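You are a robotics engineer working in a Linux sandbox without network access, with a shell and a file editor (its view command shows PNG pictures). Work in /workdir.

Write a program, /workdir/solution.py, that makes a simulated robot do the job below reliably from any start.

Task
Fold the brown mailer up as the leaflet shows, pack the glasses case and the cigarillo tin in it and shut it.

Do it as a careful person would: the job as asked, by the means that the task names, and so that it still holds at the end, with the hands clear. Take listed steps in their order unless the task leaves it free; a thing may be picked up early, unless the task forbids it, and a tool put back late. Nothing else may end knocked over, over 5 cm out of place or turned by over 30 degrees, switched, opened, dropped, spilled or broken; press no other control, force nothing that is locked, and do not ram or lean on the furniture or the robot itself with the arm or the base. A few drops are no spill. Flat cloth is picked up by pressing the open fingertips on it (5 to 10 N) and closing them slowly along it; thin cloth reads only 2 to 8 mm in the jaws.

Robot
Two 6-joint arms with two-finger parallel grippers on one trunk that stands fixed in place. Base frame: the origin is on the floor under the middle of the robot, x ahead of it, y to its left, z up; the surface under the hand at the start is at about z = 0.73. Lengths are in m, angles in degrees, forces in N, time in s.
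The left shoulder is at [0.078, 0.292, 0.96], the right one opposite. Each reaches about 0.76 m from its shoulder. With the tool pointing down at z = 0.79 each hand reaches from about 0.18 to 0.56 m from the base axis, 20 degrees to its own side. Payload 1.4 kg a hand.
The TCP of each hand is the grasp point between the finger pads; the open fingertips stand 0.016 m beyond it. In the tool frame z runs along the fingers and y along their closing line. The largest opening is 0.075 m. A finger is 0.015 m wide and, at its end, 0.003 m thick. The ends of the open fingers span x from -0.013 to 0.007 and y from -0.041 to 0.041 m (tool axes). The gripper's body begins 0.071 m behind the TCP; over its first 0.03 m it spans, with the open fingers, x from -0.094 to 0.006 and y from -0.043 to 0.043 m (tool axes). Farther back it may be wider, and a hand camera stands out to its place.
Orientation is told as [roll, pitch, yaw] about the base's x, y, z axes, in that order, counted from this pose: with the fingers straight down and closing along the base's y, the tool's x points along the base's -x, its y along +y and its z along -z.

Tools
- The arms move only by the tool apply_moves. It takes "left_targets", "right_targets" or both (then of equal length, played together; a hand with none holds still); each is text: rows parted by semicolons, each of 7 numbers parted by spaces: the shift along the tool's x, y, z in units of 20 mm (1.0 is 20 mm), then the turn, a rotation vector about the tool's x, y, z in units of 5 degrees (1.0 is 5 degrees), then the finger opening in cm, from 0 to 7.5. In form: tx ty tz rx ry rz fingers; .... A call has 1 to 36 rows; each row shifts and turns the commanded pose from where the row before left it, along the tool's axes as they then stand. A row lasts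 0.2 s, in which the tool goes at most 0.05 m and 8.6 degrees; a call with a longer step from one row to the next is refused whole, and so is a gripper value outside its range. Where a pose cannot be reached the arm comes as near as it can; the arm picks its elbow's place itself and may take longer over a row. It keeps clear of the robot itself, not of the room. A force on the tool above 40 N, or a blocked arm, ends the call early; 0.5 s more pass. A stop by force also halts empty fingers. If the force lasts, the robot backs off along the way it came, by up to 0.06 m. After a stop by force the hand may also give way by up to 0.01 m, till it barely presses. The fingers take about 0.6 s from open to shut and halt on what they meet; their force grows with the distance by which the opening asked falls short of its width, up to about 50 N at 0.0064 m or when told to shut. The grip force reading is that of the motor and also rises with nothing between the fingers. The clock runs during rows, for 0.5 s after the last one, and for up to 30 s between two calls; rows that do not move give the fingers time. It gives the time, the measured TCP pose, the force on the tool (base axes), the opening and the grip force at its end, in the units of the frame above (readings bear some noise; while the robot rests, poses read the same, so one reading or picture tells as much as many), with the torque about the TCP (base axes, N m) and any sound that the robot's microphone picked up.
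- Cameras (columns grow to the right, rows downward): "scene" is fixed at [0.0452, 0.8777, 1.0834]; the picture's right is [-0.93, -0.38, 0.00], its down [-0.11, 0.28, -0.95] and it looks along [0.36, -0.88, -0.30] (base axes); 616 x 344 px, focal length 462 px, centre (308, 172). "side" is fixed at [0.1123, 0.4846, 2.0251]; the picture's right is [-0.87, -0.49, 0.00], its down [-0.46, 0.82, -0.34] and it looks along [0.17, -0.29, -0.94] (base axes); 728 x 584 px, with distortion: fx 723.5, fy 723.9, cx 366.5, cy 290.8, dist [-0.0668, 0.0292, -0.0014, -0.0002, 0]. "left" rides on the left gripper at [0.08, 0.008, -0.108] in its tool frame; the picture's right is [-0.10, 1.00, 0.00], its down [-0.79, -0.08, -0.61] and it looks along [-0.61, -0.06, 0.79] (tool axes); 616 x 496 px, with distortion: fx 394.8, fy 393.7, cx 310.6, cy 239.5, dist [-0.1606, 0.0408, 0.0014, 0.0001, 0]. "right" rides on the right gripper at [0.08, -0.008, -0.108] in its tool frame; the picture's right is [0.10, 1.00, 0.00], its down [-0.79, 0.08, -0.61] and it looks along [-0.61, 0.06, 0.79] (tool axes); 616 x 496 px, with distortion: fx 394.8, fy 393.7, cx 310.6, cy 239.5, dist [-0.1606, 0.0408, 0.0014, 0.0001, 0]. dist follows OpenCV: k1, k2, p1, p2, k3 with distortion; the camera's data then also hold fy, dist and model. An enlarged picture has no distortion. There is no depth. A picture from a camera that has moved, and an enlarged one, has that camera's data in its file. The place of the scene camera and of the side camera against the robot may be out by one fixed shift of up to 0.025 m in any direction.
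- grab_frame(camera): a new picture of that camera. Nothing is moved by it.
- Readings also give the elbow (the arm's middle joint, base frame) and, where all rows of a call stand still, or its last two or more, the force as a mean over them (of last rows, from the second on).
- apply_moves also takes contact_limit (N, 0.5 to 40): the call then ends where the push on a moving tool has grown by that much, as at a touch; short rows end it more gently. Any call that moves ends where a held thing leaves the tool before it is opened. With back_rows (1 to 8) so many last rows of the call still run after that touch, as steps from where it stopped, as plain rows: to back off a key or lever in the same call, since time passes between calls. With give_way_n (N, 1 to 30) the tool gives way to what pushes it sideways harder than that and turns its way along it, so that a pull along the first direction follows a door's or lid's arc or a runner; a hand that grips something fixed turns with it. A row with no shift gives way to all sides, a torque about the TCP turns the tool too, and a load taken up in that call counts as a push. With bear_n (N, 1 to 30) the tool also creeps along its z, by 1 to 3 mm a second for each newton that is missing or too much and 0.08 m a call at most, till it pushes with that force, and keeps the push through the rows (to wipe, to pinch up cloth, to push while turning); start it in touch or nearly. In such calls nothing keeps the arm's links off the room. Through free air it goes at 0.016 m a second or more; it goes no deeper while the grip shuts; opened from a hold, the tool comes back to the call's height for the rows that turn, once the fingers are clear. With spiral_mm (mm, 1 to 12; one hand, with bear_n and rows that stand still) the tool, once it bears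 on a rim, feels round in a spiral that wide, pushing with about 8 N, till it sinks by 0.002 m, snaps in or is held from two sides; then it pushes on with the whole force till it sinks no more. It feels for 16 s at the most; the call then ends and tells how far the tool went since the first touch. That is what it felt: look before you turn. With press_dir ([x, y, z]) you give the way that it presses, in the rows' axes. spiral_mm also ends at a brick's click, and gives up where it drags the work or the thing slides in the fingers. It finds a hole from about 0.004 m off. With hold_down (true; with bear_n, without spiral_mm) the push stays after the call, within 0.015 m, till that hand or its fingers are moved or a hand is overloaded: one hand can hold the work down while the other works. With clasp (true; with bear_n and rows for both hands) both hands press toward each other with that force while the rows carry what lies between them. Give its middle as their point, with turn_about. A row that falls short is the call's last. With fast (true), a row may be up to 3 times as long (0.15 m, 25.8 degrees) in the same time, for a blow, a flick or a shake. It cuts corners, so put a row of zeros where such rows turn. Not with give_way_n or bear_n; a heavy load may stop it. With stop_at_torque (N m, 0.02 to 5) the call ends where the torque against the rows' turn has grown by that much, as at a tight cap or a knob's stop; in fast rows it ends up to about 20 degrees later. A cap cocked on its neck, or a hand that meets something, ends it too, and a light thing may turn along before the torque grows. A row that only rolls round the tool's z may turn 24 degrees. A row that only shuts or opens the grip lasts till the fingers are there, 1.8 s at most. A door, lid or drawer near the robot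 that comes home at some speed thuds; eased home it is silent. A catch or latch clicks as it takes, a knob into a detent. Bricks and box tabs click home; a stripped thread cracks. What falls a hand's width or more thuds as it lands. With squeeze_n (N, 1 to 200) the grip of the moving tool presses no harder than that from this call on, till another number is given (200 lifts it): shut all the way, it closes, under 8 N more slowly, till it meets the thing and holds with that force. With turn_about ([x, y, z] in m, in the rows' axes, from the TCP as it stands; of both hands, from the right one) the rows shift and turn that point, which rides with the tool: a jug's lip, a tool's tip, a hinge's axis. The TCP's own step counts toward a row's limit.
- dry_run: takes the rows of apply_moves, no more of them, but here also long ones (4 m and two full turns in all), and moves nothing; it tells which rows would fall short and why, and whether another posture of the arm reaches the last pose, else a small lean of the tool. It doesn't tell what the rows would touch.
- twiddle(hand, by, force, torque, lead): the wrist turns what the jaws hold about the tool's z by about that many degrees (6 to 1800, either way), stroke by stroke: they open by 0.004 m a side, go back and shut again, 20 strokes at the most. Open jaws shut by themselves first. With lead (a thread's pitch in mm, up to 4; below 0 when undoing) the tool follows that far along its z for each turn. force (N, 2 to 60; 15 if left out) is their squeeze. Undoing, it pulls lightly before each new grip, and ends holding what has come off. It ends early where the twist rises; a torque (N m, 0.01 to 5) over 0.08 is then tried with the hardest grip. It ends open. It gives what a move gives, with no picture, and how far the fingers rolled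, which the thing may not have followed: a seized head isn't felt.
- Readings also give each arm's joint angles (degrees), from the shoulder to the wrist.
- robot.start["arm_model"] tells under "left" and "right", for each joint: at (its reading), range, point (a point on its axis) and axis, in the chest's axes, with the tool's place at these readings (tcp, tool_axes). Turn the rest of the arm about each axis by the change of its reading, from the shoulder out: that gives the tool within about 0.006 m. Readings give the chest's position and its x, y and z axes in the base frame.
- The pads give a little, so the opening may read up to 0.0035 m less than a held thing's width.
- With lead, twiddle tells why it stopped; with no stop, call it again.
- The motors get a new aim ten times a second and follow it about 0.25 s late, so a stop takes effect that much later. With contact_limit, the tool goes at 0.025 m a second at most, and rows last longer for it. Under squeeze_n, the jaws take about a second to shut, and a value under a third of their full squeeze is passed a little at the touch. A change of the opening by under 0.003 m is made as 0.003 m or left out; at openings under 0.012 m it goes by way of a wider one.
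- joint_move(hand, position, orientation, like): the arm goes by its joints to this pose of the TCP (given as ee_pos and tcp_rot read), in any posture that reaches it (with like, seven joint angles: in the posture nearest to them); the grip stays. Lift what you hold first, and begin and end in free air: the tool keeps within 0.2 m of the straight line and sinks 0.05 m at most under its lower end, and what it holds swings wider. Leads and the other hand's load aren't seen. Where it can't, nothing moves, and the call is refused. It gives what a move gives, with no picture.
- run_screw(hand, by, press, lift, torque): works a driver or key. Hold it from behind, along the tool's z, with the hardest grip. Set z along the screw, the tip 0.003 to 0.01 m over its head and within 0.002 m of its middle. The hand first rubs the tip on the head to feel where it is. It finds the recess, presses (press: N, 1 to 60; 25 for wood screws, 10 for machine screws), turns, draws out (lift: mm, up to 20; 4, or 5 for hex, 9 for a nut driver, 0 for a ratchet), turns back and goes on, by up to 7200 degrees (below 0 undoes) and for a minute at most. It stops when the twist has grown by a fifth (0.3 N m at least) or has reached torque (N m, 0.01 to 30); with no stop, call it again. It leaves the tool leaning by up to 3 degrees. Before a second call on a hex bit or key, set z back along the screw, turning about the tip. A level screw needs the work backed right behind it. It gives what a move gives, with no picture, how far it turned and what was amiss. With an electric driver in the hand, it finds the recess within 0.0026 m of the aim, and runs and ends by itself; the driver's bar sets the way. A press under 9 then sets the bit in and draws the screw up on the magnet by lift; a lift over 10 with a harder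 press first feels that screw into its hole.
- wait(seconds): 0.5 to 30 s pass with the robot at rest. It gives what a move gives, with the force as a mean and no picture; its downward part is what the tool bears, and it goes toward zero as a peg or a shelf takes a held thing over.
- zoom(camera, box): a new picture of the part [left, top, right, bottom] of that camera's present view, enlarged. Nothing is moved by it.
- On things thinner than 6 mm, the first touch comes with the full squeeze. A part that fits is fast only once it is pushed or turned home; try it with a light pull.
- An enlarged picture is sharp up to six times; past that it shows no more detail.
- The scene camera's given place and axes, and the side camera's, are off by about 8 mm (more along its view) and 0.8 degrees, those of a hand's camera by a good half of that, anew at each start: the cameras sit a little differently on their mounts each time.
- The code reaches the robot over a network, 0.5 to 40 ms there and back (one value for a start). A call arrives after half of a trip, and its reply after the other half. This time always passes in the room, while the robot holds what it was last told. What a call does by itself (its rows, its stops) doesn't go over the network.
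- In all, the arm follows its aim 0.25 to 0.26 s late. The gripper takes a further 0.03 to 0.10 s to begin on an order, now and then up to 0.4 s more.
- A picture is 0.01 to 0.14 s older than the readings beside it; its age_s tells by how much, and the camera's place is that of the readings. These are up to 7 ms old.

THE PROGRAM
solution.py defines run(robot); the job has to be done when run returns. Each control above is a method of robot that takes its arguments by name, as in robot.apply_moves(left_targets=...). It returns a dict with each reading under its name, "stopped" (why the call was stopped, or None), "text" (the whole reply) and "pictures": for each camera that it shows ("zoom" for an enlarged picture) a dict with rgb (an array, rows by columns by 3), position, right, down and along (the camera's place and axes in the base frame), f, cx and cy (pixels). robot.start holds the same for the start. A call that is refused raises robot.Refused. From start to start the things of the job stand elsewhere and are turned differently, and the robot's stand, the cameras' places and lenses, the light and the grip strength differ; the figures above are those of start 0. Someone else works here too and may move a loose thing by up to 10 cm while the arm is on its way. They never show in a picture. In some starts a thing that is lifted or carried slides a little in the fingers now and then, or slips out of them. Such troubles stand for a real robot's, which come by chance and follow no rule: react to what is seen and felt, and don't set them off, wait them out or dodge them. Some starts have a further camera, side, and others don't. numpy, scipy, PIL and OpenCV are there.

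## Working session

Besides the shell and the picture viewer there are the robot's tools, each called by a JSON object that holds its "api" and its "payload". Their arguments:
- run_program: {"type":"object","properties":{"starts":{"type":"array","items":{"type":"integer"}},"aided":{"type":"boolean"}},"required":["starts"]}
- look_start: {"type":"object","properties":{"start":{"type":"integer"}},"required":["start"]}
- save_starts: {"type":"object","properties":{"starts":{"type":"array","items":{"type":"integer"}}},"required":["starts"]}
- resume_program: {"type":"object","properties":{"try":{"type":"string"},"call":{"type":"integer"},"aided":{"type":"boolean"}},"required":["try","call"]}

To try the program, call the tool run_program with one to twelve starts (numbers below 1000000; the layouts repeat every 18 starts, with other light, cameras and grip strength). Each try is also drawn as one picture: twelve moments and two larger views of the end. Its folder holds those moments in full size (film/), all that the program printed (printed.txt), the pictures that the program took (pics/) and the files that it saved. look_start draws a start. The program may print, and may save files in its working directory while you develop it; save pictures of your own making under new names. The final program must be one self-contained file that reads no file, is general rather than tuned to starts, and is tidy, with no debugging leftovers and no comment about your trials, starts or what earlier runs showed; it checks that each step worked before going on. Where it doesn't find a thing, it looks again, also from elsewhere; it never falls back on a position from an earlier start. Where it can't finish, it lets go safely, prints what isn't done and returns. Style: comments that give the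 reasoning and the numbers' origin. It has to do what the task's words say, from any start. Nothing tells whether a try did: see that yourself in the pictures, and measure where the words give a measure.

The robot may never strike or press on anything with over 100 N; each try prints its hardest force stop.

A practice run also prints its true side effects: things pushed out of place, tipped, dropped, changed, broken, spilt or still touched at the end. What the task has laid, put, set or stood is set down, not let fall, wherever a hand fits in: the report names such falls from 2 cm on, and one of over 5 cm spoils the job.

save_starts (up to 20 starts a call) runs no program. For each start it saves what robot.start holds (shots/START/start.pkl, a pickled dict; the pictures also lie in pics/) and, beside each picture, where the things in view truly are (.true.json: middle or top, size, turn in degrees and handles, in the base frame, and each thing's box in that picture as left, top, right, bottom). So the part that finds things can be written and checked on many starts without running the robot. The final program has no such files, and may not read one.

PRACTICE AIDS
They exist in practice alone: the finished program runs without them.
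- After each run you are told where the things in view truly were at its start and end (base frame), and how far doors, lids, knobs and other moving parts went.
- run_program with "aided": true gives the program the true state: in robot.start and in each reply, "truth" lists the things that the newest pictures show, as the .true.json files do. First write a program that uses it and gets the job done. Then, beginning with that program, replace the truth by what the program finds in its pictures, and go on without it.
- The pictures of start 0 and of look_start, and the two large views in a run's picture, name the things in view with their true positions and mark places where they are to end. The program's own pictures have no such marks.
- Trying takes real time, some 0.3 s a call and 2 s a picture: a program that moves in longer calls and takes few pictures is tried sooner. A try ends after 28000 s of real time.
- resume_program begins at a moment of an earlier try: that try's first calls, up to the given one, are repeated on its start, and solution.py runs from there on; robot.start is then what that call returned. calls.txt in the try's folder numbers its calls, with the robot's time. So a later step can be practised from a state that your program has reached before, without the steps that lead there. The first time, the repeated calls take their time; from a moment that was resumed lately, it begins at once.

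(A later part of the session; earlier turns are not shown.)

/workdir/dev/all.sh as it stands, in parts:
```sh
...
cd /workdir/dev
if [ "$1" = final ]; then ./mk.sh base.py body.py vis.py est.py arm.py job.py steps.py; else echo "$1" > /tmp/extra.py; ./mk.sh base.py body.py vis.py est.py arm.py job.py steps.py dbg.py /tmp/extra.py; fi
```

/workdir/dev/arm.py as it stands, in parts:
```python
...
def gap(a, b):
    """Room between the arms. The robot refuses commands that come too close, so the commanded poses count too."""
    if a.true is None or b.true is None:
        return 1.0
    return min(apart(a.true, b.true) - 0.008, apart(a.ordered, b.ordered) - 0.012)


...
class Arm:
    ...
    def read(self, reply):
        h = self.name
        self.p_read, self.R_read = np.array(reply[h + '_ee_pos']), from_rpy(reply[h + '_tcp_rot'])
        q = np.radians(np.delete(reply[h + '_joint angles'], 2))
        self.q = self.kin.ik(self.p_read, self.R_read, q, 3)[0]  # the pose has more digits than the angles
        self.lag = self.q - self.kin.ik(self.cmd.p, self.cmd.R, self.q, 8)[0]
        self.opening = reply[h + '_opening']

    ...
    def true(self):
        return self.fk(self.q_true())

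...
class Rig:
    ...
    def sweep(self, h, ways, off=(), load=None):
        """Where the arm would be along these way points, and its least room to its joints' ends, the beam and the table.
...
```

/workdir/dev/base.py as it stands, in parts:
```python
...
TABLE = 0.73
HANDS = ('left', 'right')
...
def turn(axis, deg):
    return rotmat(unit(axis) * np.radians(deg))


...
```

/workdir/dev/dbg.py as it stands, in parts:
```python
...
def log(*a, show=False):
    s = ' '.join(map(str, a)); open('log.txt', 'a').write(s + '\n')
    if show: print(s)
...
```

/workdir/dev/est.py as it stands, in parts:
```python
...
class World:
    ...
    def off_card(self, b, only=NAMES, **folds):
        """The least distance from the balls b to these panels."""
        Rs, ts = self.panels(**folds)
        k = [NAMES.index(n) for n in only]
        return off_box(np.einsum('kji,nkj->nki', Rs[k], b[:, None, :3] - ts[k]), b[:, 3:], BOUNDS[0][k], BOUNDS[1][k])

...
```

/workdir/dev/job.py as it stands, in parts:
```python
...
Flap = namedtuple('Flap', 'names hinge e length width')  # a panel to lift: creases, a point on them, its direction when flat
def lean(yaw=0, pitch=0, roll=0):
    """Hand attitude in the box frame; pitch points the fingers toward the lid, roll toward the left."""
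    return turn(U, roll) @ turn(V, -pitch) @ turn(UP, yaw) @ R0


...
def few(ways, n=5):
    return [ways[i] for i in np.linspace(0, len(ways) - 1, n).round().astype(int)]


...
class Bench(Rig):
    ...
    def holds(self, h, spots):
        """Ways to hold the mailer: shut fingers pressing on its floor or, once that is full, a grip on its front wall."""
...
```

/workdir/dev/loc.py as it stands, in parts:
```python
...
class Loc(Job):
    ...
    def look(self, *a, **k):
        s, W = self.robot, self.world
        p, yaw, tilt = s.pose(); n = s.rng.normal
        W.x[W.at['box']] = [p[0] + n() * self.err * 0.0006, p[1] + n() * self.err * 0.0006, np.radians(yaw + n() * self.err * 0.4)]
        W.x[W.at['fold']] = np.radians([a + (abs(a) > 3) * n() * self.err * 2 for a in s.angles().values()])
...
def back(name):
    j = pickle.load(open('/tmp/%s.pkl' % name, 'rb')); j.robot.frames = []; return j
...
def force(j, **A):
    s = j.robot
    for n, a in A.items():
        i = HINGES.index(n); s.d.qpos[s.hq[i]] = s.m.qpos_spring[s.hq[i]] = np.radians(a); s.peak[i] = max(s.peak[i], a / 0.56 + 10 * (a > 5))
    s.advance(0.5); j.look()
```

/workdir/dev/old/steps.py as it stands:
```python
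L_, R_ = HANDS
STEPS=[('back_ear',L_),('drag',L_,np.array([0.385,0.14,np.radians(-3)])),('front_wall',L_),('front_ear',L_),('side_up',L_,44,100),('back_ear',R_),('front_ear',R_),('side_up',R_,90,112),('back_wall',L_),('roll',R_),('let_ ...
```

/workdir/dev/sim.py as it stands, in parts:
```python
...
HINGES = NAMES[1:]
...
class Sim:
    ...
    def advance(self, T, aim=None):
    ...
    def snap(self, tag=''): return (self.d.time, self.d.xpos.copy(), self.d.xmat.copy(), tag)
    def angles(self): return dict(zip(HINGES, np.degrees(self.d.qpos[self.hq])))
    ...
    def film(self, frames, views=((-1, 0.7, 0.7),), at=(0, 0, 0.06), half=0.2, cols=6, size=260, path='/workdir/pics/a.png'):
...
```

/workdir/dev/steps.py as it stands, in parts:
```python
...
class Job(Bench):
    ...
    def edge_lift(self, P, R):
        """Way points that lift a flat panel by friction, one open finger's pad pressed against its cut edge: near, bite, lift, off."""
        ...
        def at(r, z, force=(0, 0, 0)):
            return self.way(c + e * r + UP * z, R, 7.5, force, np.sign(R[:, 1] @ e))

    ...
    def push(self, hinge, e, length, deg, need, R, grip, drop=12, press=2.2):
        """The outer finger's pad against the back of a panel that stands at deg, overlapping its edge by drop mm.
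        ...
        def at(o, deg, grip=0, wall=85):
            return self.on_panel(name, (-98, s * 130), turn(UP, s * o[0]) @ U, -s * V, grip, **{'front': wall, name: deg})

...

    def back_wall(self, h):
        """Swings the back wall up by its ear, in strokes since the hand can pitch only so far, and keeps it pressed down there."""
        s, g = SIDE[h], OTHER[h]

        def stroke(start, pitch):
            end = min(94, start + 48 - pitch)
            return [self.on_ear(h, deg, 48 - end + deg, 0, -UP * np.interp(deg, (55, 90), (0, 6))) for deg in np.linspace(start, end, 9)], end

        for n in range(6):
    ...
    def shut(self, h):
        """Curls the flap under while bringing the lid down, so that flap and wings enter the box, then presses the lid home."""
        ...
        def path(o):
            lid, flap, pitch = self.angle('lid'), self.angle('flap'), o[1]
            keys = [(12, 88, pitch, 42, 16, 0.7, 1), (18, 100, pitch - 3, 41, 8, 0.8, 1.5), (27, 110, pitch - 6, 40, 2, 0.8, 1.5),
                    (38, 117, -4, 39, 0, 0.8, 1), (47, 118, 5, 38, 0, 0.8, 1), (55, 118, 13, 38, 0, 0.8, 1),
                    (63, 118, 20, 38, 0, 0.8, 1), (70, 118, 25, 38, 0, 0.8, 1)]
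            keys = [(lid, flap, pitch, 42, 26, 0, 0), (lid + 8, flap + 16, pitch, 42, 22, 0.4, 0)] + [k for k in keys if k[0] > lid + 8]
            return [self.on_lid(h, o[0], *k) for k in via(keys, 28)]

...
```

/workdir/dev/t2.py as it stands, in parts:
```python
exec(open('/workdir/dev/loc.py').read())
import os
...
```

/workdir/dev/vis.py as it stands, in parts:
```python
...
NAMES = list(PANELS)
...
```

View /workdir/pics/a.png

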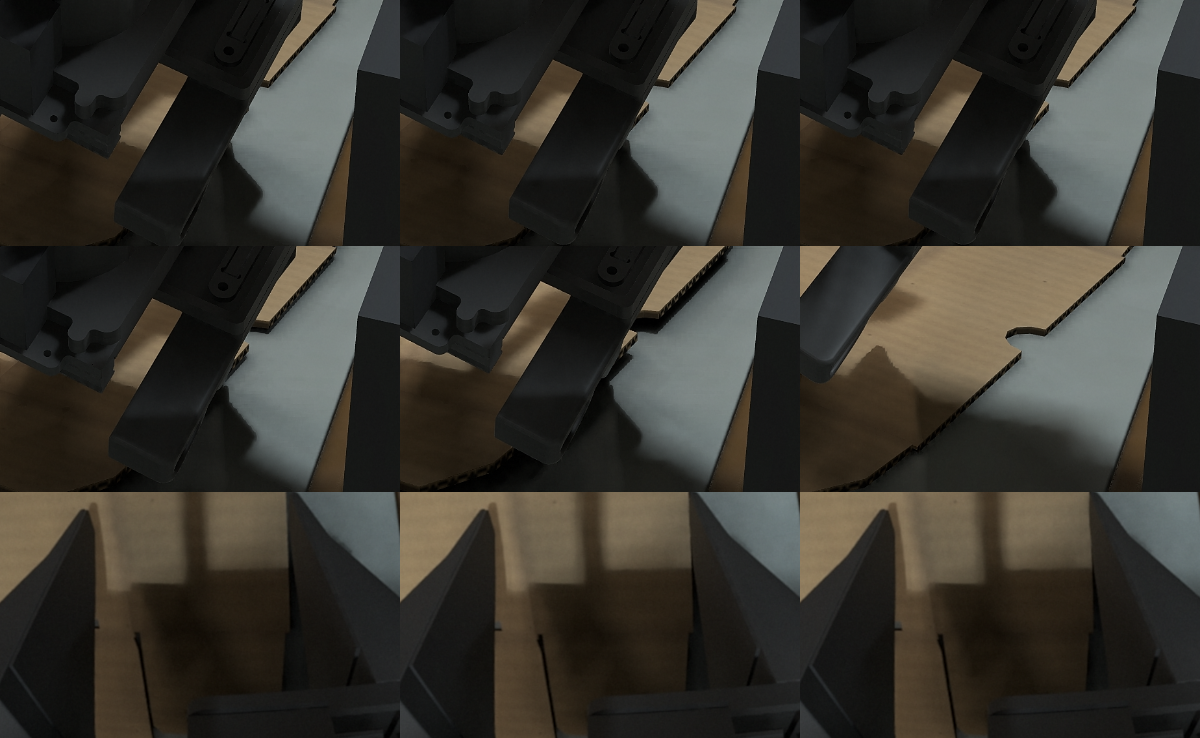

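```bash
cd /workdir/dev; cat > /tmp/f1.py <<'E'
exec(open('/workdir/dev/loc.py').read())
j=back('a3'); h='left'; s=1
def P(v): return Flap(['front'], np.array([-59, v, 0]), -U, 68, 190)
def att(roll,tilt): return turn(V,-tilt)@lean(90,0,-roll)
def plan(v,roll,g=5):
    near,bite,lift,_=j.edge_lift(P(v),att(roll,7))
    return [near[1],bite[2],lift[-1]]+few([j.push(P(v).hinge,-U,68,d,4*np.interp(d,(20,38,130,150),(.3,1,1,2.6)),att(roll,7),g,press=1.6) for d in np.linspace(20,157,24)])
for pose in [(350,170,-9),(383,170,-3),(357,223,-3),(380,141,-4),(410,160,-2)]:
    j.world.x[j.world.at['box']]=np.array(pose)/[1000,1000,57.3]; print(pose)
    H={sp:[(k,b) for k,w in enumerate(j.holds('right',[sp])) for b in [j.sweep('right',[w])] if b.spare>0 and all(j.world.off_card(b.true[b.true[:,2]>TABLE+.03],NAMES[1:],front=f)>.002 for f in np.linspace(0,157,9))] for sp in [(28,20),(28,10),(28,0),(28,-15),(40,10)]}
    for v,roll in product((24,40),(0,12,24,36)):
        m=j.sweep(h,plan(v,roll)); print('  ',v,roll,'%4.0f'%(m.spare*1000),['%4.0f'%(1000*max([min(gap(m,b),b.spare+.005) for k,b in hs] or [-1])) for hs in H.values()])
E
python3 /tmp/f1.py | tr -d "',"
```

```text
(350 170 -9)
   24 0   24 [ -49  -42  -33  -28  -34]
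   24 12   25 [ -23  -15  -11   -9  -14]
   24 24   31 [ -14   -5   -0    4   -3]
   24 36   23 [ -10   -1    9   24   -1]
   40 0   24 [ -36  -28  -25  -18  -22]
   40 12   26 [ -13   -8   -9   -9   -0]
   40 24   34 [  -1    1    6   17    8]
   40 36   23 [   5   15   25   35   14]
(383 170 -3)
   24 0   25 [ -47  -41  -34  -25  -32]
   24 12   34 [ -22  -15   -8   -9  -14]
   24 24   36 [ -14   -5   -0    8   -3]
   24 36   23 [ -10   -1    9   24   -1]
   40 0   33 [ -36  -28  -24  -17  -22]
   40 12   34 [ -10   -6   -9   -5   -0]
   40 24   39 [  -1    3   10   21   12]
   40 36   23 [   5   15   25   39   14]
(357 223 -3)
   24 0   21 [ -41  -37  -31  -25  -29]
   24 12   24 [ -22  -15   -9   -9  -14]
   24 24   33 [ -14   -5   -0    9   -6]
   24 36   23 [ -11   -3    5   24   -5]
   40 0   22 [ -33  -28  -24  -17  -18]
   40 12   27 [ -11   -6   -9   -5   -0]
   40 24   37 [  -1    1    5   20    8]
   40 36   23 [   2   11   20   30   10]
(380 141 -4)
   24 0   14 [ -49  -42  -34  -25  -34]
   24 12   30 [ -25  -17   -9   -9  -14]
   24 24   35 [ -13   -5   -0    8   -3]
   24 36   23 [ -10   -1    9   24   -1]
   40 0   22 [ -38  -29  -24  -17  -23]
   40 12   34 [ -11   -6   -9   -5   -0]
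   40 24   36 [  -1    2    9   20   11]
   40 36   23 [   5   15   25   39   14]
(410 160 -2)
   24 0   21 [ -45  -40  -33  -25  -31]
   24 12   36 [ -22  -15   -8   -9  -14]
   24 24   46 [ -14   -5    1   11   -6]
   24 36   23 [ -11   -3    9   24   -5]
   40 0   28 [ -35  -28  -24  -17  -21]
   40 12   44 [ -10   -6   -9   -3   -0]
   40 24   46 [  -1    1   12   23    8]
   40 36   23 [   2   11   25   39   10]
```

```bash
cd /workdir/runs; awk '/-- 3/{f=1} /-- 9/{f=0} f' 049_start16/log.txt | grep -v "travel\|lift_off\|let_go\|hold:\|hold r\|hold l" | sed -n 14,200p | grep -v "raise_edge:128[3-9]" | sed 's/ r \[[^|]*g0 F\[[-0-9 ]*\]$//; s/ l \[[^|]*g0 F\[[-0-9 ]*\]$//' | cut -c1-150
```

```text
131.8 #92 crease_flat:1341 | fearL=-16 fearR=-18 front=85 | l [-35 24 104] e[1 -1 2] g50 F[-1 0 -2]
131.8 #95 crease_flat:1342 4.9s LOOK m0.84 box [-0.3  1.6  0.4]  
   option (30, 24, 7, 7.5)
139.5 #97 crease_flat:1339 |  | l [-46 21 65] e[-5 -4 2] g75 F[1 0 2]
148.0 #99 crease_flat:1339 | fearL=-39 fearR=-45 front=151 | l [34 26 41] e[5 0 9] g75 F[-8 1 17]
151.0 #100 crease_flat:1341 | fearL=-19 fearR=-22 front=89 | l [-23 23 106] e[1 -3 2] g75 F[0 -2 -1]
151.0 #103 crease_flat:1342 4.1s LOOK m0.85 box [-0.3  1.4  0.5] fearR+5 
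-- 4 fold the left front ear #103
   option (15, np.float64(-20.325886537354005))
158.0 #107 front_ear:1387 0.4s LOOK m0.82 box [-0.3  1.6  0.4] fearR+5 
159.6 #108 front_ear:1389 |  | l [-80 130 31] e[-6 -2 1] g40 F[-1 0 0]
164.2 #109 front_ear:1392 | fearL=-20 front=90 | l [-72 130 44] e[0 -1 2] g2 F[-2 0 1]
172.0 #110 front_ear:1394 | fearL=153 | l [-40 59 43] e[1 -2 2] g2 F[2 0 -1]
175.7 #111 front_ear:1395 | fearL=85 | l [-19 94 42] e[1 -1 1] g20 F[-2 0 1]
177.0 #115 front_ear:1397 1.0s LOOK m0.86 box [-0.2  1.8  0.4] fearL+6 fearR+5 
-- 5 crease the left side #115
   option (0, 15)
197.2 #132 raise_edge:1290 | innerL=18 topL=50 | l [-1 158 71] e[4 2 2] g75 F[4 3 2]
199.3 #133 raise_edge:1291 | innerL=3 topL=20 | l [-6 210 45] e[-1 0 -1] g75 F[-3 -1 1]
199.3 #136 raise_edge:1292 0.9s LOOK m0.95 box [-0.1  2.8  0.4] fearL+6 fearR+5 
201.3 #137 side_up:1420 |  | l [-6 220 36] e[-1 2 -1] g60 F[-2 -1 1]
202.3 #138 side_up:1420 |  | l [-9 218 14] e[-4 -1 -4] g44 F[0 -1 2]
211.1 #140 side_up:1420 | innerL=15 topL=77 outerL=50 front=88 | l [-6 88 90] e[-1 -4 0] g29 F[0 2 2]
214.2 #141 side_up:1421 | innerL=5 topL=41 outerL=24 | l [-5 157 141] e[0 1 -1] g29 F[0 0 -1]
214.2 #144 side_up:1423 5.1s LOOK m0.91 box [-0.1  2.6  0.3] topL+10 fearL+6 fearR+4 FIXED
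-- 6 fold the right back ear #144
   option (88, 24, 25, 3)
239.7 #163 raise_edge:1290 | bearR=38 |
241.3 #164 raise_edge:1291 | bearR=15 |
241.3 #167 raise_edge:1292 1.0s LOOK m0.92 box [-0.   1.3  0.4] fearL+7 fearR+4 
243.4 #168 crease_flat:1339 |  | r [87 -153 22] e[-5 -12 -11] g30 F[3 2 -2]
244.4 #169 crease_flat:1339 |  | r [91 -144 10] e[-1 -3 -2] g30 F[-1 -2 6]
252.9 #171 crease_flat:1339 | bearR=158 |
255.2 #172 crease_flat:1341 | bearR=89 |
255.2 #175 crease_flat:1342 0.9s LOOK m0.93 box [-0.1  1.4  0.4] fearL+7 bearL-3 fearR+4 
-- 7 fold the right front ear #175
   option (15, np.float64(43.984937087278674))
266.4 #185 front_ear:1387 0.4s LOOK m0.93 box [-0.2  1.5  0.4] fearL+7 bearL-3 fearR+4 
267.9 #186 front_ear:1389 |  | r [-62 -123 24] e[-1 -1 -2] g75 F[1 0 1]
275.7 #187 front_ear:1392 | fearR=44 front=89 | r [-30 -123 37] e[1 0 -4] g2 F[2 1 0]
281.8 #188 front_ear:1394 | fearR=153 | r [-40 -57 38] e[1 4 -3] g2 F[0 0 1]
285.6 #189 front_ear:1395 | fearR=85 | r [-22 -99 37] e[-3 -4 -4] g20 F[2 1 0]
286.9 #193 front_ear:1397 1.0s LOOK m0.91 box [-0.1  1.5  0.3] fearL+7 bearL-3 front-3 
-- 8 crease the right side #193
   option (0, 30)
306.2 #210 raise_edge:1290 | innerR=17 topR=52 |
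308.4 #211 raise_edge:1291 | innerR=3 topR=21 |
308.4 #214 raise_edge:1292 0.9s LOOK m0.89 box [-0.3  1.3  0.3] fearL+7 bearL-3 topR-3 
311.0 #215 side_up:1420 |  | r [-7 -222 38] e[-2 -4 -5] g57 F[3 1 -1]
311.9 #216 side_up:1420 |  | r [-7 -221 20] e[-2 -3 -3] g45 F[0 0 0]
323.1 #218 side_up:1420 | fearR=89 innerR=18 front=88 topR=98 outerR=89 |
326.8 #219 side_up:1421 | fearR=85 innerR=6 topR=53 outerR=48 |
326.8 #222 side_up:1423 4.3s LOOK m0.92 box [-0.1  1.2  0.4] fearL+7 bearL-3 topR+3 
```

```bash
cd /workdir/runs; awk '/-- 9/{f=1} /-- 13/{f=0} f' 049_start16/log.txt | grep -v "travel\|lift_off\|hold:\|hold r\|hold l" | cut -c1-170 | sed 's/back_wall/bw/'
```

```text
-- 9 raise the back wall and roll the right side #222
   option -4
341.4 #232 bw:1440 0.4s LOOK m0.84 box [-0.   1.6  0.3] fearL+7 topR+3 
343.1 #233 bw:1442 |  | l [87 96 23] e[-3 1 -5] g30 F[0 1 0]
344.4 #234 bw:1443 | bearL=90 | l [87 94 20] e[-2 -1 -7] g2 F[-5 0 1]
347.6 #235 bw:1455 | back=50 box 417 175 3 t0 | l [53 100 32] e[-9 5 -14] g2 F[5 2 -6]
349.7 #236 bw:1459 | outerL=23 bearL=88 back=15 | l [79 95 41] e[2 0 -2] g30 F[-2 0 0]
349.7 #239 bw:1460 1.6s LOOK m0.80 box [ 0.6  2.4 -0.7] fearL+7 topR+3 
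   option -4
352.9 #240 bw:1442 |  box 418 175 3 t0 | l [93 93 28] e[11 -2 -7] g30 F[-4 1 1]
354.3 #241 bw:1443 | bearL=90 | l [80 94 31] e[-2 -1 -4] g2 F[-4 1 0]
357.4 #242 bw:1455 | bearL=89 back=66 box 415 176 4 t0 | l [43 96 35] e[-7 1 -10] g2 F[5 1 -4]
359.3 #243 bw:1459 | bearL=88 back=22 | l [69 92 45] e[4 -3 0] g30 F[-2 0 0]
359.3 #246 bw:1460 1.7s LOOK m0.79 box [ 0.5  2.6 -0.4] fearL+7 topR+3 
   option -4
362.7 #247 bw:1442 |  | l [80 93 31] e[3 -2 -7] g30 F[-4 1 0]
364.1 #248 bw:1443 | bearL=90 | l [76 95 34] e[-2 0 -4] g2 F[-4 1 0]
367.7 #250 slide:1223 | outerR=45 box 392 165 1 t0 | l [56 79 33] e[1 -4 -5] g2 F[4 -1 -1] r [-34 -23 21] e[-3 -1 -4] g0 F[2 3 -1]
372.1 #259 bw:1451 1.8s LOOK m0.73 box [ 0.6 -0.6 -0.1] fearL+7 bearL-4 topR+3 
376.3 #260 bw:1453 |  box 390 171 0 t0 | r [-3 -13 6] e[-1 3 2] g0 F[-3 -3 20]
379.2 #261 bw:1455 | back=74 box 388 172 1 t0 | l [41 98 35] e[-5 3 -9] g2 F[2 1 3]
381.1 #262 bw:1459 | bearL=88 back=26 | l [62 91 43] e[1 -4 -2] g30 F[-1 0 0]
381.1 #265 bw:1460 1.7s LOOK m0.76 box [ 0.6  1.7 -0.1] fearL+8 topR+3 
   option -12
384.7 #266 bw:1442 |  | l [84 92 30] e[12 -3 -11] g30 F[-3 0 0]
386.0 #267 bw:1443 | bearL=90 | l [72 95 34] e[0 0 -7] g2 F[-3 1 1]
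390.5 #268 bw:1455 | bearL=88 back=85 box 384 173 3 t0 | l [30 98 29] e[-8 3 -10] g2 F[3 1 3]
392.9 #269 bw:1459 | back=33 | l [57 94 43] e[2 -1 -2] g30 F[-1 1 1]
392.9 #272 bw:1460 1.9s LOOK m0.75 box [0.9 2.3 0.1] fearL+8 topR+3 
   option -20
396.6 #273 bw:1442 | back=32 | l [72 92 35] e[4 -3 -7] g30 F[-5 0 1]
397.9 #274 bw:1443 | bearL=90 | l [68 94 38] e[0 -1 -4] g2 F[-2 0 1]
402.5 #275 bw:1455 | bearL=89 back=92 box 383 174 4 t0 | l [30 96 28] e[-4 1 -8] g2 F[6 0 4]
403.4 #276 bw:1463 | back=89 | l [32 96 29] e[-4 1 -8] g2 F[1 0 4]
406.3 #280 bw:1465 1.0s LOOK m0.88 box [0.3 1.1 0.1] fearL+8 bearL-4 
   best (15, 40)
410.2 #284 roll:1504 0.3s LOOK m0.86 box [-0.1  1.3 -0. ] fearL+8 bearL-3 
418.0 #285 roll:1505 | fearR=90 innerR=61 topR=99 outerR=90 box 382 176 4 t0 | r [19 -84 25] e[-9 3 -8] g28 F[-1 0 3]
419.7 #286 roll:1508 | innerR=109 topR=71 box 385 177 6 t0 | r [26 -92 26] e[-6 3 -9] g9 F[2 6 -3]
   SOUND ['click', 'click']
421.4 #287 roll:1511 | innerR=100 topR=80 | r [27 -92 23] e[-5 3 5] g9 F[-5 -1 9]
423.0 #288 let_go:1138 | innerR=98 | r [31 -86 24] e[-1 9 6] g40 F[-4 -2 6]
424.7 #289 let_go:1140 |  | r [-28 -91 99] e[-1 4 -1] g40 F[1 0 0]
424.7 #292 roll:1516 7.1s LOOK m0.84 box [-0.4  0.2 -0.2] fearL+8 bearL-3 topR+6 outerR+3 
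433.8 #293 let_go:1138 |  | l [34 94 29] e[-5 2 -8] g40 F[0 0 -2]
435.3 #294 let_go:1140 |  | l [-14 92 99] e[3 -2 -1] g40 F[0 2 -3]
435.3 #297 first_side:1526 3.8s LOOK m0.88 box [-0.3 -0.5  0.2] fearL+8 topR+6 outerR+3 
-- 10 roll the left side #297
   option (15, 40)
448.4 #306 roll:1504 0.4s LOOK m0.81 box [-1.2 -0.3  0.4] fearL+8 topR+6 
456.4 #307 roll:1505 | innerL=63 topL=97 fearL=90 outerL=90 bearL=90 box 385 176 6 t0 | l [13 86 24] e[-16 -2 -9] g26 F[-7 1 14]
   STOP stopped in row 2 (right hand): the force on the tool passed its limit at 40 N (the readings are from after the stop); the commanded pose is now the me
457.1 #308 roll:1508 | innerL=110 topL=71 front=87 back=87 box 390 174 6 t0 | l [17 91 25] e[0 0 0] g9 F[0 2 0]
457.1 #308 TROUBLE stopped in row 2 (right hand): the force on the tool passed its limit at 40 N (the reading
458.4 #309 let_go:1138 | topL=69 | l [17 90 25] e[0 0 0] g30 F[1 0 0]
459.8 #310 let_go:1140 |  | l [-4 82 107] e[7 -9 7] g30 F[0 1 -2]
461.1 #311 let_go:1138 |  box 391 171 6 t0 | r [-5 -47 8] e[3 8 2] g30 F[1 1 0]
462.6 #312 let_go:1140 |  box 387 165 8 t0 | r [-26 -56 95] e[-3 2 -5] g30 F[0 1 -2]
462.6 #315 recover:1748 3.9s LOOK m0.82 box [-1.4  0.7  0.6] topL-70 fearL+4 bearL-3 topR+5 FIXED
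   option (15, 40)
475.6 #324 roll:1504 0.7s LOOK m0.82 box [-0.2  1.8  0.3] fearL+4 bearL-3 topR+9 
484.1 #325 roll:1505 | innerL=65 topL=56 fearL=100 bearL=98 box 395 150 4 t0 | l [44 107 54] e[15 19 21] g23 F[-7 8 18]
485.9 #326 roll:1508 | topL=54 fearL=90 bearL=90 | l [39 97 43] e[8 2 8] g0 F[3 2 0]
487.6 #327 roll:1511 |  | l [46 103 40] e[14 8 22] g0 F[-8 8 22]
489.1 #328 roll:1511 |  | l [48 107 37] e[16 12 19] g0 F[-4 8 22]
491.4 #329 roll:1508 |  | l [31 103 36] e[-1 8 1] g0 F[2 2 -1]
493.2 #330 roll:1511 | topL=58 | l [40 109 33] e[9 14 15] g0 F[-8 8 22]
494.7 #331 roll:1511 | topL=60 | l [41 110 34] e[10 15 16] g0 F[-7 8 25]
497.1 #332 roll:1508 | topL=54 | l [28 104 34] e[-4 9 -1] g0 F[2 1 -1]
498.8 #333 roll:1511 | topL=60 | l [37 111 31] e[5 16 13] g0 F[-7 10 20]
500.3 #334 roll:1511 | topL=54 | l [38 111 31] e[6 16 13] g0 F[-8 9 26]
502.4 #335 let_go:1138 | fearL=111 bearL=105 box 397 148 3 t0 | l [38 135 35] e[6 40 17] g38 F[-10 16 23]
504.2 #336 let_go:1140 | innerL=63 topL=52 fearL=85 outerL=52 box 393 147 6 t0 | l [-23 92 106] e[4 -3 6] g40 F[0 0 -2]
504.2 #339 roll:1516 8.4s LOOK m0.82 box [-1.4  3.6  0.6] fearL-5 outerL+3 bearL-30 topR+8 FIXED
504.2 #339 TROUBLE the tabs did not click
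514.0 #340 let_go:1138 | bearL=88 | l [-34 108 103] e[-1 -1 3] g47 F[0 1 -1]
515.1 #341 let_go:1140 |  | l [-65 102 127] e[-3 -6 0] g47 F[1 0 0]
517.4 #342 let_go:1138 | front=86 | r [-16 -41 6] e[-5 -9 2] g30 F[0 -2 6]
519.0 #343 let_go:1140 | front=87 box 389 145 6 t0 | r [-16 -47 94] e[1 -2 -6] g30 F[0 0 -1]
519.0 #346 recover:1748 4.1s LOOK m0.90 box [-1.3  0.2 -0. ] fearL-5 bearL+17 topR+8 FIXED
   option (15, 40)
532.2 #355 roll:1504 0.4s LOOK m0.81 box [-1.1  1.8  0.2] fearL-5 topR+9 
540.0 #356 roll:1505 | innerL=90 topL=77 fearL=90 outerL=90 bearL=90 | l [9 86 21] e[-20 -1 -12] g23 F[-1 1 3]
541.8 #357 roll:1508 | innerL=110 topL=70 box 390 141 6 t0 | l [11 93 20] e[-21 -2 -15] g8 F[0 -2 -7]
   SOUND ['click', 'click']
543.5 #358 roll:1511 | innerL=90 topL=90 back=88 | l [14 93 17] e[-18 -2 -1] g9 F[-12 2 27]
545.0 #359 let_go:1138 | innerL=89 front=88 | l [21 85 20] e[-11 -10 2] g40 F[-8 -2 12]
546.8 #360 let_go:1140 |  | l [-25 86 104] e[2 -9 4] g40 F[0 0 -2]
546.8 #363 roll:1516 7.9s LOOK m0.85 box [-1.   1.7 -0.6] topL+7 outerL+3 bearL-4 topR+9 
-- 11 pack the glasses case #363
   best (1, 20)
566.5 #367 pack:1561 |  | r [164 -343 23] e[-7 -3 -15] g75 F[-4 0 0]
570.8 #372 pack:1563 |  | r [166 -342 7] e[-5 -1 -5] g75 F[1 0 6]
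573.7 #373 pack:1564 |  case 586 -176 748 207 t0 | r [167 -342 8] e[-4 -2 -5] g52 F[-1 0 6]
574.9 #374 pack:1566 |  case 585 -177 778 207 t0 | r [167 -341 36] e[-4 -1 -11] g52 F[0 0 -2]
581.1 #378 pack:1569 0.8s LOOK m0.79 box [-0.6  1.4 -0.1] topL+7 outerL+3 bearL-4 topR+8 
584.1 #379 pack:1571 |  case 368 105 827 14 t1 | r [-4 2 89] e[-2 0 -10] g52 F[-3 -2 -1]
589.6 #384 pack:1573 | back=88 case 377 109 744 14 t1 | r [4 7 8] e[6 4 2] g52 F[1 -1 7]
590.8 #385 pack:1574 |  case 377 109 743 14 t0 | r [8 7 8] e[10 4 0] g58 F[3 0 4]
592.7 #386 pack:1575 |  box 373 109 13 t0 case 371 105 743 14 t0 | r [-25 -24 100] e[-3 -6 -10] g59 F[3 2 0]
592.7 #389 pack:1576 0.4s LOOK m0.91 box [-0.8  2.2  0.7] topL+7 fearL-3 outerL+3 bearL-5 topR+8 
-- 12 pack the cigarillo tin #389
   best (0, -90)
601.8 #394 drag:1243 0.4s LOOK m0.90 box [-1.5  0.9  0.8] topL+7 fearL-3 outerL+3 bearL-5 topR+8 
603.7 #395 drag:1244 |  | l [-67 28 47] e[-8 -2 1] g39 F[-1 0 1]
605.0 #396 drag:1245 | front=90 back=89 box 366 107 14 t0 case 365 104 743 15 t0 | l [-66 27 47] e[-7 -3 1] g3 F[1 0 3]
607.4 #397 slide:1223 | front=91 box 378 168 1 t0 case 377 166 744 1 t0 | l [-28 98 46] e[-8 0 0] g3 F[0 -2 1]
611.6 #402 let_go:1138 |  box 379 168 0 t0 case 378 166 743 0 t0 | l [-61 27 46] e[-2 -3 0] g40 F[-2 0 1]
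613.0 #403 let_go:1140 |  | l [-61 28 98] e[-2 -2 -2] g40 F[-1 -1 -2]
613.0 #406 drag:1249 0.4s LOOK m0.95 box [-0.8  1.7  0.1] topL+8 fearL-3 outerL+3 bearL-5 front-3 topR+8 
   best (1, 30)
622.1 #410 pack:1561 |  | r [117 -387 28] e[-8 -3 -11] g75 F[1 0 1]
625.1 #413 pack:1563 |  | r [121 -386 11] e[-4 -2 -3] g75 F[-1 0 4]
628.0 #414 pack:1564 |   tin 504 -217 747 207 t0 | r [125 -385 10] e[-1 -2 -3] g48 F[-1 0 5]
628.9 #415 pack:1566 |   tin 507 -216 780 207 t0 | r [127 -384 43] e[2 -1 -6] g48 F[0 -1 -1]
634.8 #419 pack:1569 0.5s LOOK m0.86 box [-1.   1.4  0.1] topL+7 fearL-3 bearL-6 fearR-3 front-3 topR+8 
637.9 #420 pack:1571 |   tin 371 167 824 0 t2 | r [-5 -1 90] e[-3 -3 -10] g48 F[-3 -4 -1]
642.9 #425 pack:1573 | lid=-3  tin 375 169 763 1 t1 | r [-2 2 30] e[0 0 2] g48 F[0 0 4]
644.1 #426 pack:1574 |   tin 375 169 763 1 t0 | r [-1 3 29] e[1 0 -1] g55 F[1 1 3]
645.8 #427 pack:1575 | lid=-1  tin 374 169 763 0 t0 | r [-27 -24 100] e[-5 -7 -10] g55 F[3 4 0]
645.8 #430 pack:1576 0.4s LOOK m0.88 box [-0.3  1.7 -0.2] topL+7 fearL-4 bearL-6 fearR-3 topR+8 bearR+3 
```

```bash
cd /workdir/runs; awk '/-- 13/{f=1} f' 049_start16/log.txt | grep -v "travel\|lift_off\|hold:\|hold r\|hold l\|let_go" | cut -c1-190 | sed 's/topL+[0-9]* //; s/topR+[0-9]* //; s/ case .* t[0-9] |/ |/' | head -48
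```

```text
-- 13 fold the flap #430
   option (90, 94)
665.2 #442 flap:1611 0.4s LOOK m0.91 box [-0.2  1.6  1. ] fearL-4 bearL-6 fearR-3 bearR+3 flap+3 
667.0 #443 flap:1612 |  | r [59 -47 198] e[-5 -2 -8] g40 F[-3 -1 2]
671.1 #448 flap:1614 | flap=4 | r [63 -45 209] e[-1 0 3] g2 F[0 1 -1]
676.2 #449 flap:1616 | back=88 flap=96 | r [42 -46 181] e[0 -1 -2] g2 F[-2 0 2] l [-59 41 48] e[-4 -6 -1] g3 F[1 1 9]
678.4 #450 flap:1617 | lid=-3 flap=58 | r [48 -46 198] e[2 -1 0] g2 F[0 0 0] l [-59 41 48] e[-4 -6 -1] g3 F[0 1 9]
681.0 #455 flap:1620 3.3s LOOK m0.89 box [-0.7  1.5  0.5] fearL-5 bearL-7 fearR-3 bearR+3 
-- 14 fold the right wing #455
   option (-90, 75)
688.1 #459 wing:1641 0.4s LOOK m0.87 box [-0.8  0.8  0.5] fearL-5 bearL-7 fearR-3 bearR+3 
689.6 #460 wing:1643 |  | r [113 -133 115] e[-7 0 -8] g75 F[-3 -1 1]
   STOP stopped in row 31 (right hand): the held thing left the tool; the commanded pose is now the measured one
698.0 #462 wing:1646 | lid=0 wingR=172 box 375 167 -1 t0 | r [58 -58 122] e[-4 1 -2] g7 F[1 2 1] l [-58 43 48] e[-3 -5 -1] g3 F[1 0 7]
700.7 #463 wing:1647 |  | r [58 -58 122] e[-4 1 -2] g6 F[1 1 1]
703.0 #464 wing:1649 | wingR=100 | r [62 -140 122] e[4 -3 -4] g73 F[3 1 -1] l [-58 43 48] e[-3 -5 -1] g3 F[0 0 10]
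703.0 #467 wing:1651 3.8s LOOK m0.94 box [-0.9  1.6  0.4] fearL-5 bearL-7 fearR-3 bearR+3 wingR-3 
-- 15 fold the left wing #467
   option (90, 38)
725.4 #480 wing:1641 0.4s LOOK m0.89 box [-1.7  0.7 -0.1] fearL-5 bearL-8 fearR-3 bearR+3 wingR-3 
726.8 #481 wing:1643 |  | l [115 130 128] e[-4 -5 2] g75 F[3 2 2]
733.8 #482 wing:1646 | wingL=172 topR=81 | l [58 55 129] e[-2 -7 3] g7 F[-4 -3 0] r [-58 -26 45] e[-1 0 -3] g3 F[1 0 9]
736.5 #483 wing:1647 |  | l [58 55 129] e[-2 -7 3] g7 F[-3 -4 0]
738.9 #484 wing:1649 | wingL=98 | l [58 141 126] e[3 1 -1] g75 F[-2 -2 0] r [-58 -26 45] e[-1 0 -3] g3 F[-1 -1 10]
738.9 #487 wing:1651 2.8s LOOK m0.90 box [-1.5  0.8 -0.1] fearL-5 bearL-8 fearR-3 bearR+3 wingR-3 
-- 16 shut the lid #487
   best (20, 0)
756.6 #494 shut:1690 0.4s LOOK m0.95 box [-0.5  0.9  0.2] fearL-5 bearL-8 fearR-3 bearR+3 
763.5 #495 shut:1692 | front=91 back=91 lid=74 flap=83 box 388 168 -1 t0 | l [-31 -4 82] e[-9 0 -2] g50 F[-1 0 3]
766.6 #496 shut:1693 | lid=86 flap=50 box 390 168 -1 t0 | l [-40 -2 80] e[4 2 2] g75 F[-1 1 12]
768.3 #497 shut:1694 | lid=54 | l [-36 -3 125] e[8 1 -2] g75 F[0 -1 -2]
768.3 #500 shut:1696 13.6s LOOK m0.79 box [-1.7  0.5  0.4] fearL-5 bearL-8 wingL-121 fearR-4 front-3 lid+34 bearR+3 flap-94 wingR-89 FIXED
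768.3 #500 TROUBLE the lid sprang open
784.3 #505 recover:1748 3.5s LOOK m0.97 box [-1.4  1.   0.6] fearL-6 bearL-8 fearR-5 bearR+4 flap-3 
   best (0, 0)
791.6 #510 shut:1690 0.4s LOOK m0.96 box [-1.6  0.7  0.6] fearL-6 bearL-9 fearR-6 bearR+4 
799.0 #511 shut:1692 | lid=80 flap=78 box 401 168 -1 t0 | l [-30 2 74] e[-9 2 -9] g52 F[0 -1 0]
802.1 #512 shut:1693 | lid=86 flap=49 | l [-42 1 80] e[2 1 4] g75 F[-3 0 11]
803.9 #513 shut:1694 | lid=56 box 400 168 -1 t0 | l [-39 0 123] e[5 0 -4] g75 F[-1 0 -1]
803.9 #516 shut:1696 12.4s LOOK m0.78 box [-0.1  0.9  0.4] fearL-6 bearL-9 wingL-121 fearR-6 lid+32 bearR+4 flap-89 wingR-90 FIXED
803.9 #516 TROUBLE the lid sprang open
818.6 #521 recover:1748 3.4s LOOK m0.97 box [-0.3  0.9  0.6] fearL-6 bearL-9 fearR-7 lid+3 bearR+4 flap-5 
   best (0, 0)
825.4 #526 shut:1690 0.4s LOOK m0.96 box [-0.2  0.9  0.5] fearL-7 bearL-9 fearR-7 outerR+3 lid+3 bearR+4 flap-4 FIXED
832.4 #527 shut:1692 | lid=80 flap=78 box 411 169 -1 t0 | l [-32 3 72] e[-10 3 -10] g52 F[2 0 1]
835.5 #528 shut:1693 | lid=86 flap=49  tin 398 169 763 0 t0 | l [-44 1 79] e[1 1 3] g75 F[-3 1 12]
837.3 #529 shut:1694 | lid=55 | l [-40 -1 124] e[4 -1 -3] g75 F[0 0 0]
837.3 #532 shut:1696 12.5s LOOK m0.80 box [-0.5  0.2  0.3] fearL-8 wingL-112 fearR-7 outerR+3 lid+32 bearR+5 flap-91 wingR-94 FIXED
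```

```bash
cd /workdir
python3 - <<'E'
import cv2,glob,numpy as np
f=sorted(glob.glob('/workdir/runs/049_start16/pics/*.png'))
z=[x for x in f if 'zoom' in x]
print(len(z),[x[-13:] for x in z[-12:]])
Z=[cv2.resize(cv2.imread(x),(410,229)) for x in z[-10:-1]]
cv2.imwrite('/workdir/pics/a.png',np.vstack([np.hstack(Z[i:i+3]) for i in (0,3,6)]))
E
```

```text
73 ['/526_zoom.png', '/534_zoom.png', '/541_zoom.png', '/547_zoom.png', '/553_zoom.png', '/558_zoom.png', '/564_zoom.png', '/569_zoom.png', '/575_zoom.png', '/581_zoom.png', '/586_zoom.png', '/591_zoom.png']
```

View /workdir/pics/a.png

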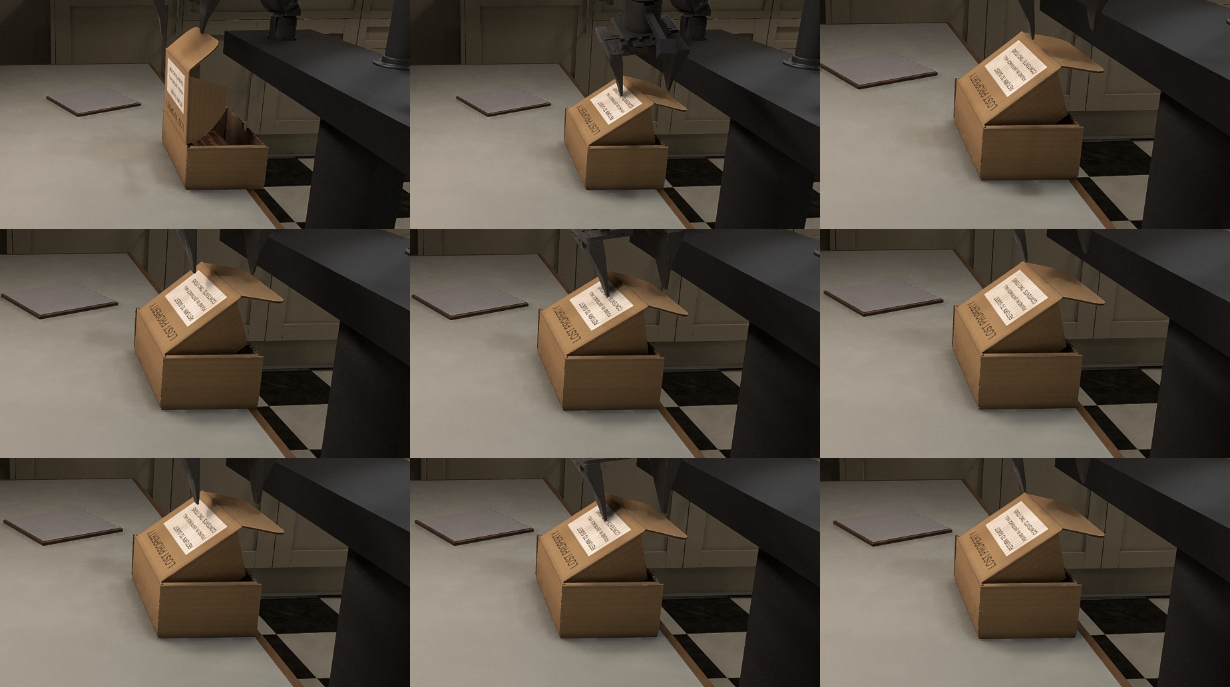

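```bash
cd /workdir/dev
cat > t7.py <<'E'
exec(open('/workdir/dev/loc.py').read())
import os, multiprocessing as mp
def one(k):
    j=back('a16'); s=j.robot; rng=np.random.default_rng(k); s.rng=rng; j.loud=False; j.err=1
    if k:
        mu=rng.uniform(.4,.6)
        for g in range(s.m.ngeom):
            if s.gname[g]=='table' or s.gname[g] in NAMES: s.m.geom_friction[g,0]=mu
        for h in HANDS: s.off[h]=np.radians([0.2,0.2,0.25,0.4,0.4,0.8])*rng.normal(size=6)
        s.k0=s.k0*rng.uniform(.8,1.2)*rng.uniform(.9,1.1,len(s.k0))
    if os.environ.get('PRE'):
        force(j,lid=55,flap=50); s.peak[HINGES.index('lid')]=88; s.peak[HINGES.index('flap')]=110
    j.look(); p0=s.pose()[0].copy(); rec=[]
    def adv(T,aim=None):
        Sim.advance(s,T,aim); A=s.angles(); rec.append((A['lid'],A['flap'],(s.pose()[0]-p0)[0]*1000,s.pose()[1]))
    s.advance=adv
    try: j.shut('left')
    except Halt as e: print(k,e)
    r=np.array(rec); i0=0
    at=lambda l: r[np.nonzero(r[:,0]<l)[0][-1] if os.environ.get('PRE') and (r[:,0]<l).any() else np.argmax(r[:,0]>l)]
    if k==int(os.environ.get('SHOW',-1)):
        print(r[::4].round().astype(int).tolist()); del s.advance; s.film((s.frames+[s.snap()])[-12:],half=0.2,views=((0,1,0.1),))
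    return '%d mu%.2f '%(k,s.m.geom_friction[0,0])+' '.join('%d:%.0f/%.0f'%(l,*at(l)[1:3]) for l in (25,40,50,57,63))+' peak %.0f end lid %.0f flap %.0f yaw %.0f'%(r[:,1].max(),*r[-1,:2],r[-1,3])
with mp.Pool(2) as P: print('\n'.join(P.map(one,range(int(sys.argv[1]),int(sys.argv[2])))))
E
python3 t7.py 0 6
python3 - <<'E'
s=open('steps.py').read()
s=s.replace("""(38, 117, -4, 39, 0, 0.8, 1), (47, 118, 5, 38, 0, 0.8, 1), (55, 118, 13, 38, 0, 0.8, 1),
                    (63, 118, 20, 38, 0, 0.8, 1), (70, 118, 25, 38, 0, 0.8, 1)]""","""(38, 115, -8, 41, 0, 0.8, 1), (46, 116, -8, 42, 0, 0.8, 1), (53, 116, -2, 42, 0, 0.8, 1),
                    (60, 116, 5, 42, 0, 0.8, 1), (67, 116, 12, 42, 0, 0.8, 1)]""")
open('steps.py','w').write(s)
E
python3 t7.py 0 6
```

```text
1 the lid sprang open
5 the lid sprang open
0 mu0.50 25:115/-4 40:115/-4 50:116/-4 57:115/-4 63:112/1 peak 116 end lid 57 flap 2 yaw -2
1 mu0.50 25:59/-9 40:54/-0 50:54/-0 57:54/-0 63:54/-0 peak 81 end lid 15 flap 55 yaw -3
2 mu0.45 25:112/-3 40:93/5 50:93/5 57:93/5 63:93/5 peak 115 end lid 40 flap 61 yaw -2
3 mu0.42 25:116/-11 40:115/-8 50:115/-7 57:110/-0 63:105/3 peak 116 end lid 57 flap 63 yaw -4
4 mu0.59 25:116/-1 40:116/-0 50:115/0 57:107/6 63:101/9 peak 116 end lid 57 flap -2 yaw -3
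5 mu0.56 25:115/-1 40:114/-2 50:112/0 57:110/2 63:107/3 peak 116 end lid 60 flap 61 yaw -2
1 the lid sprang open
2 the lid sprang open
0 mu0.50 25:115/-4 40:116/-4 50:115/-3 57:115/-2 63:110/-1 peak 116 end lid 57 flap 2 yaw -2
1 mu0.50 25:82/-16 40:54/-0 50:54/-0 57:54/-0 63:54/-0 peak 82 end lid 14 flap 58 yaw -3
2 mu0.45 25:54/-0 40:54/-0 50:54/-0 57:54/-0 63:54/-0 peak 112 end lid 8 flap 58 yaw -3
3 mu0.42 25:116/-12 40:116/-9 50:116/-5 57:116/-3 63:110/-2 peak 116 end lid 56 flap 64 yaw -4
4 mu0.59 25:116/-1 40:115/-1 50:115/2 57:113/6 63:107/6 peak 117 end lid 57 flap 0 yaw -2
5 mu0.56 25:115/-2 40:117/-3 50:116/-1 57:115/1 63:109/0 peak 117 end lid 55 flap 64 yaw -4
```

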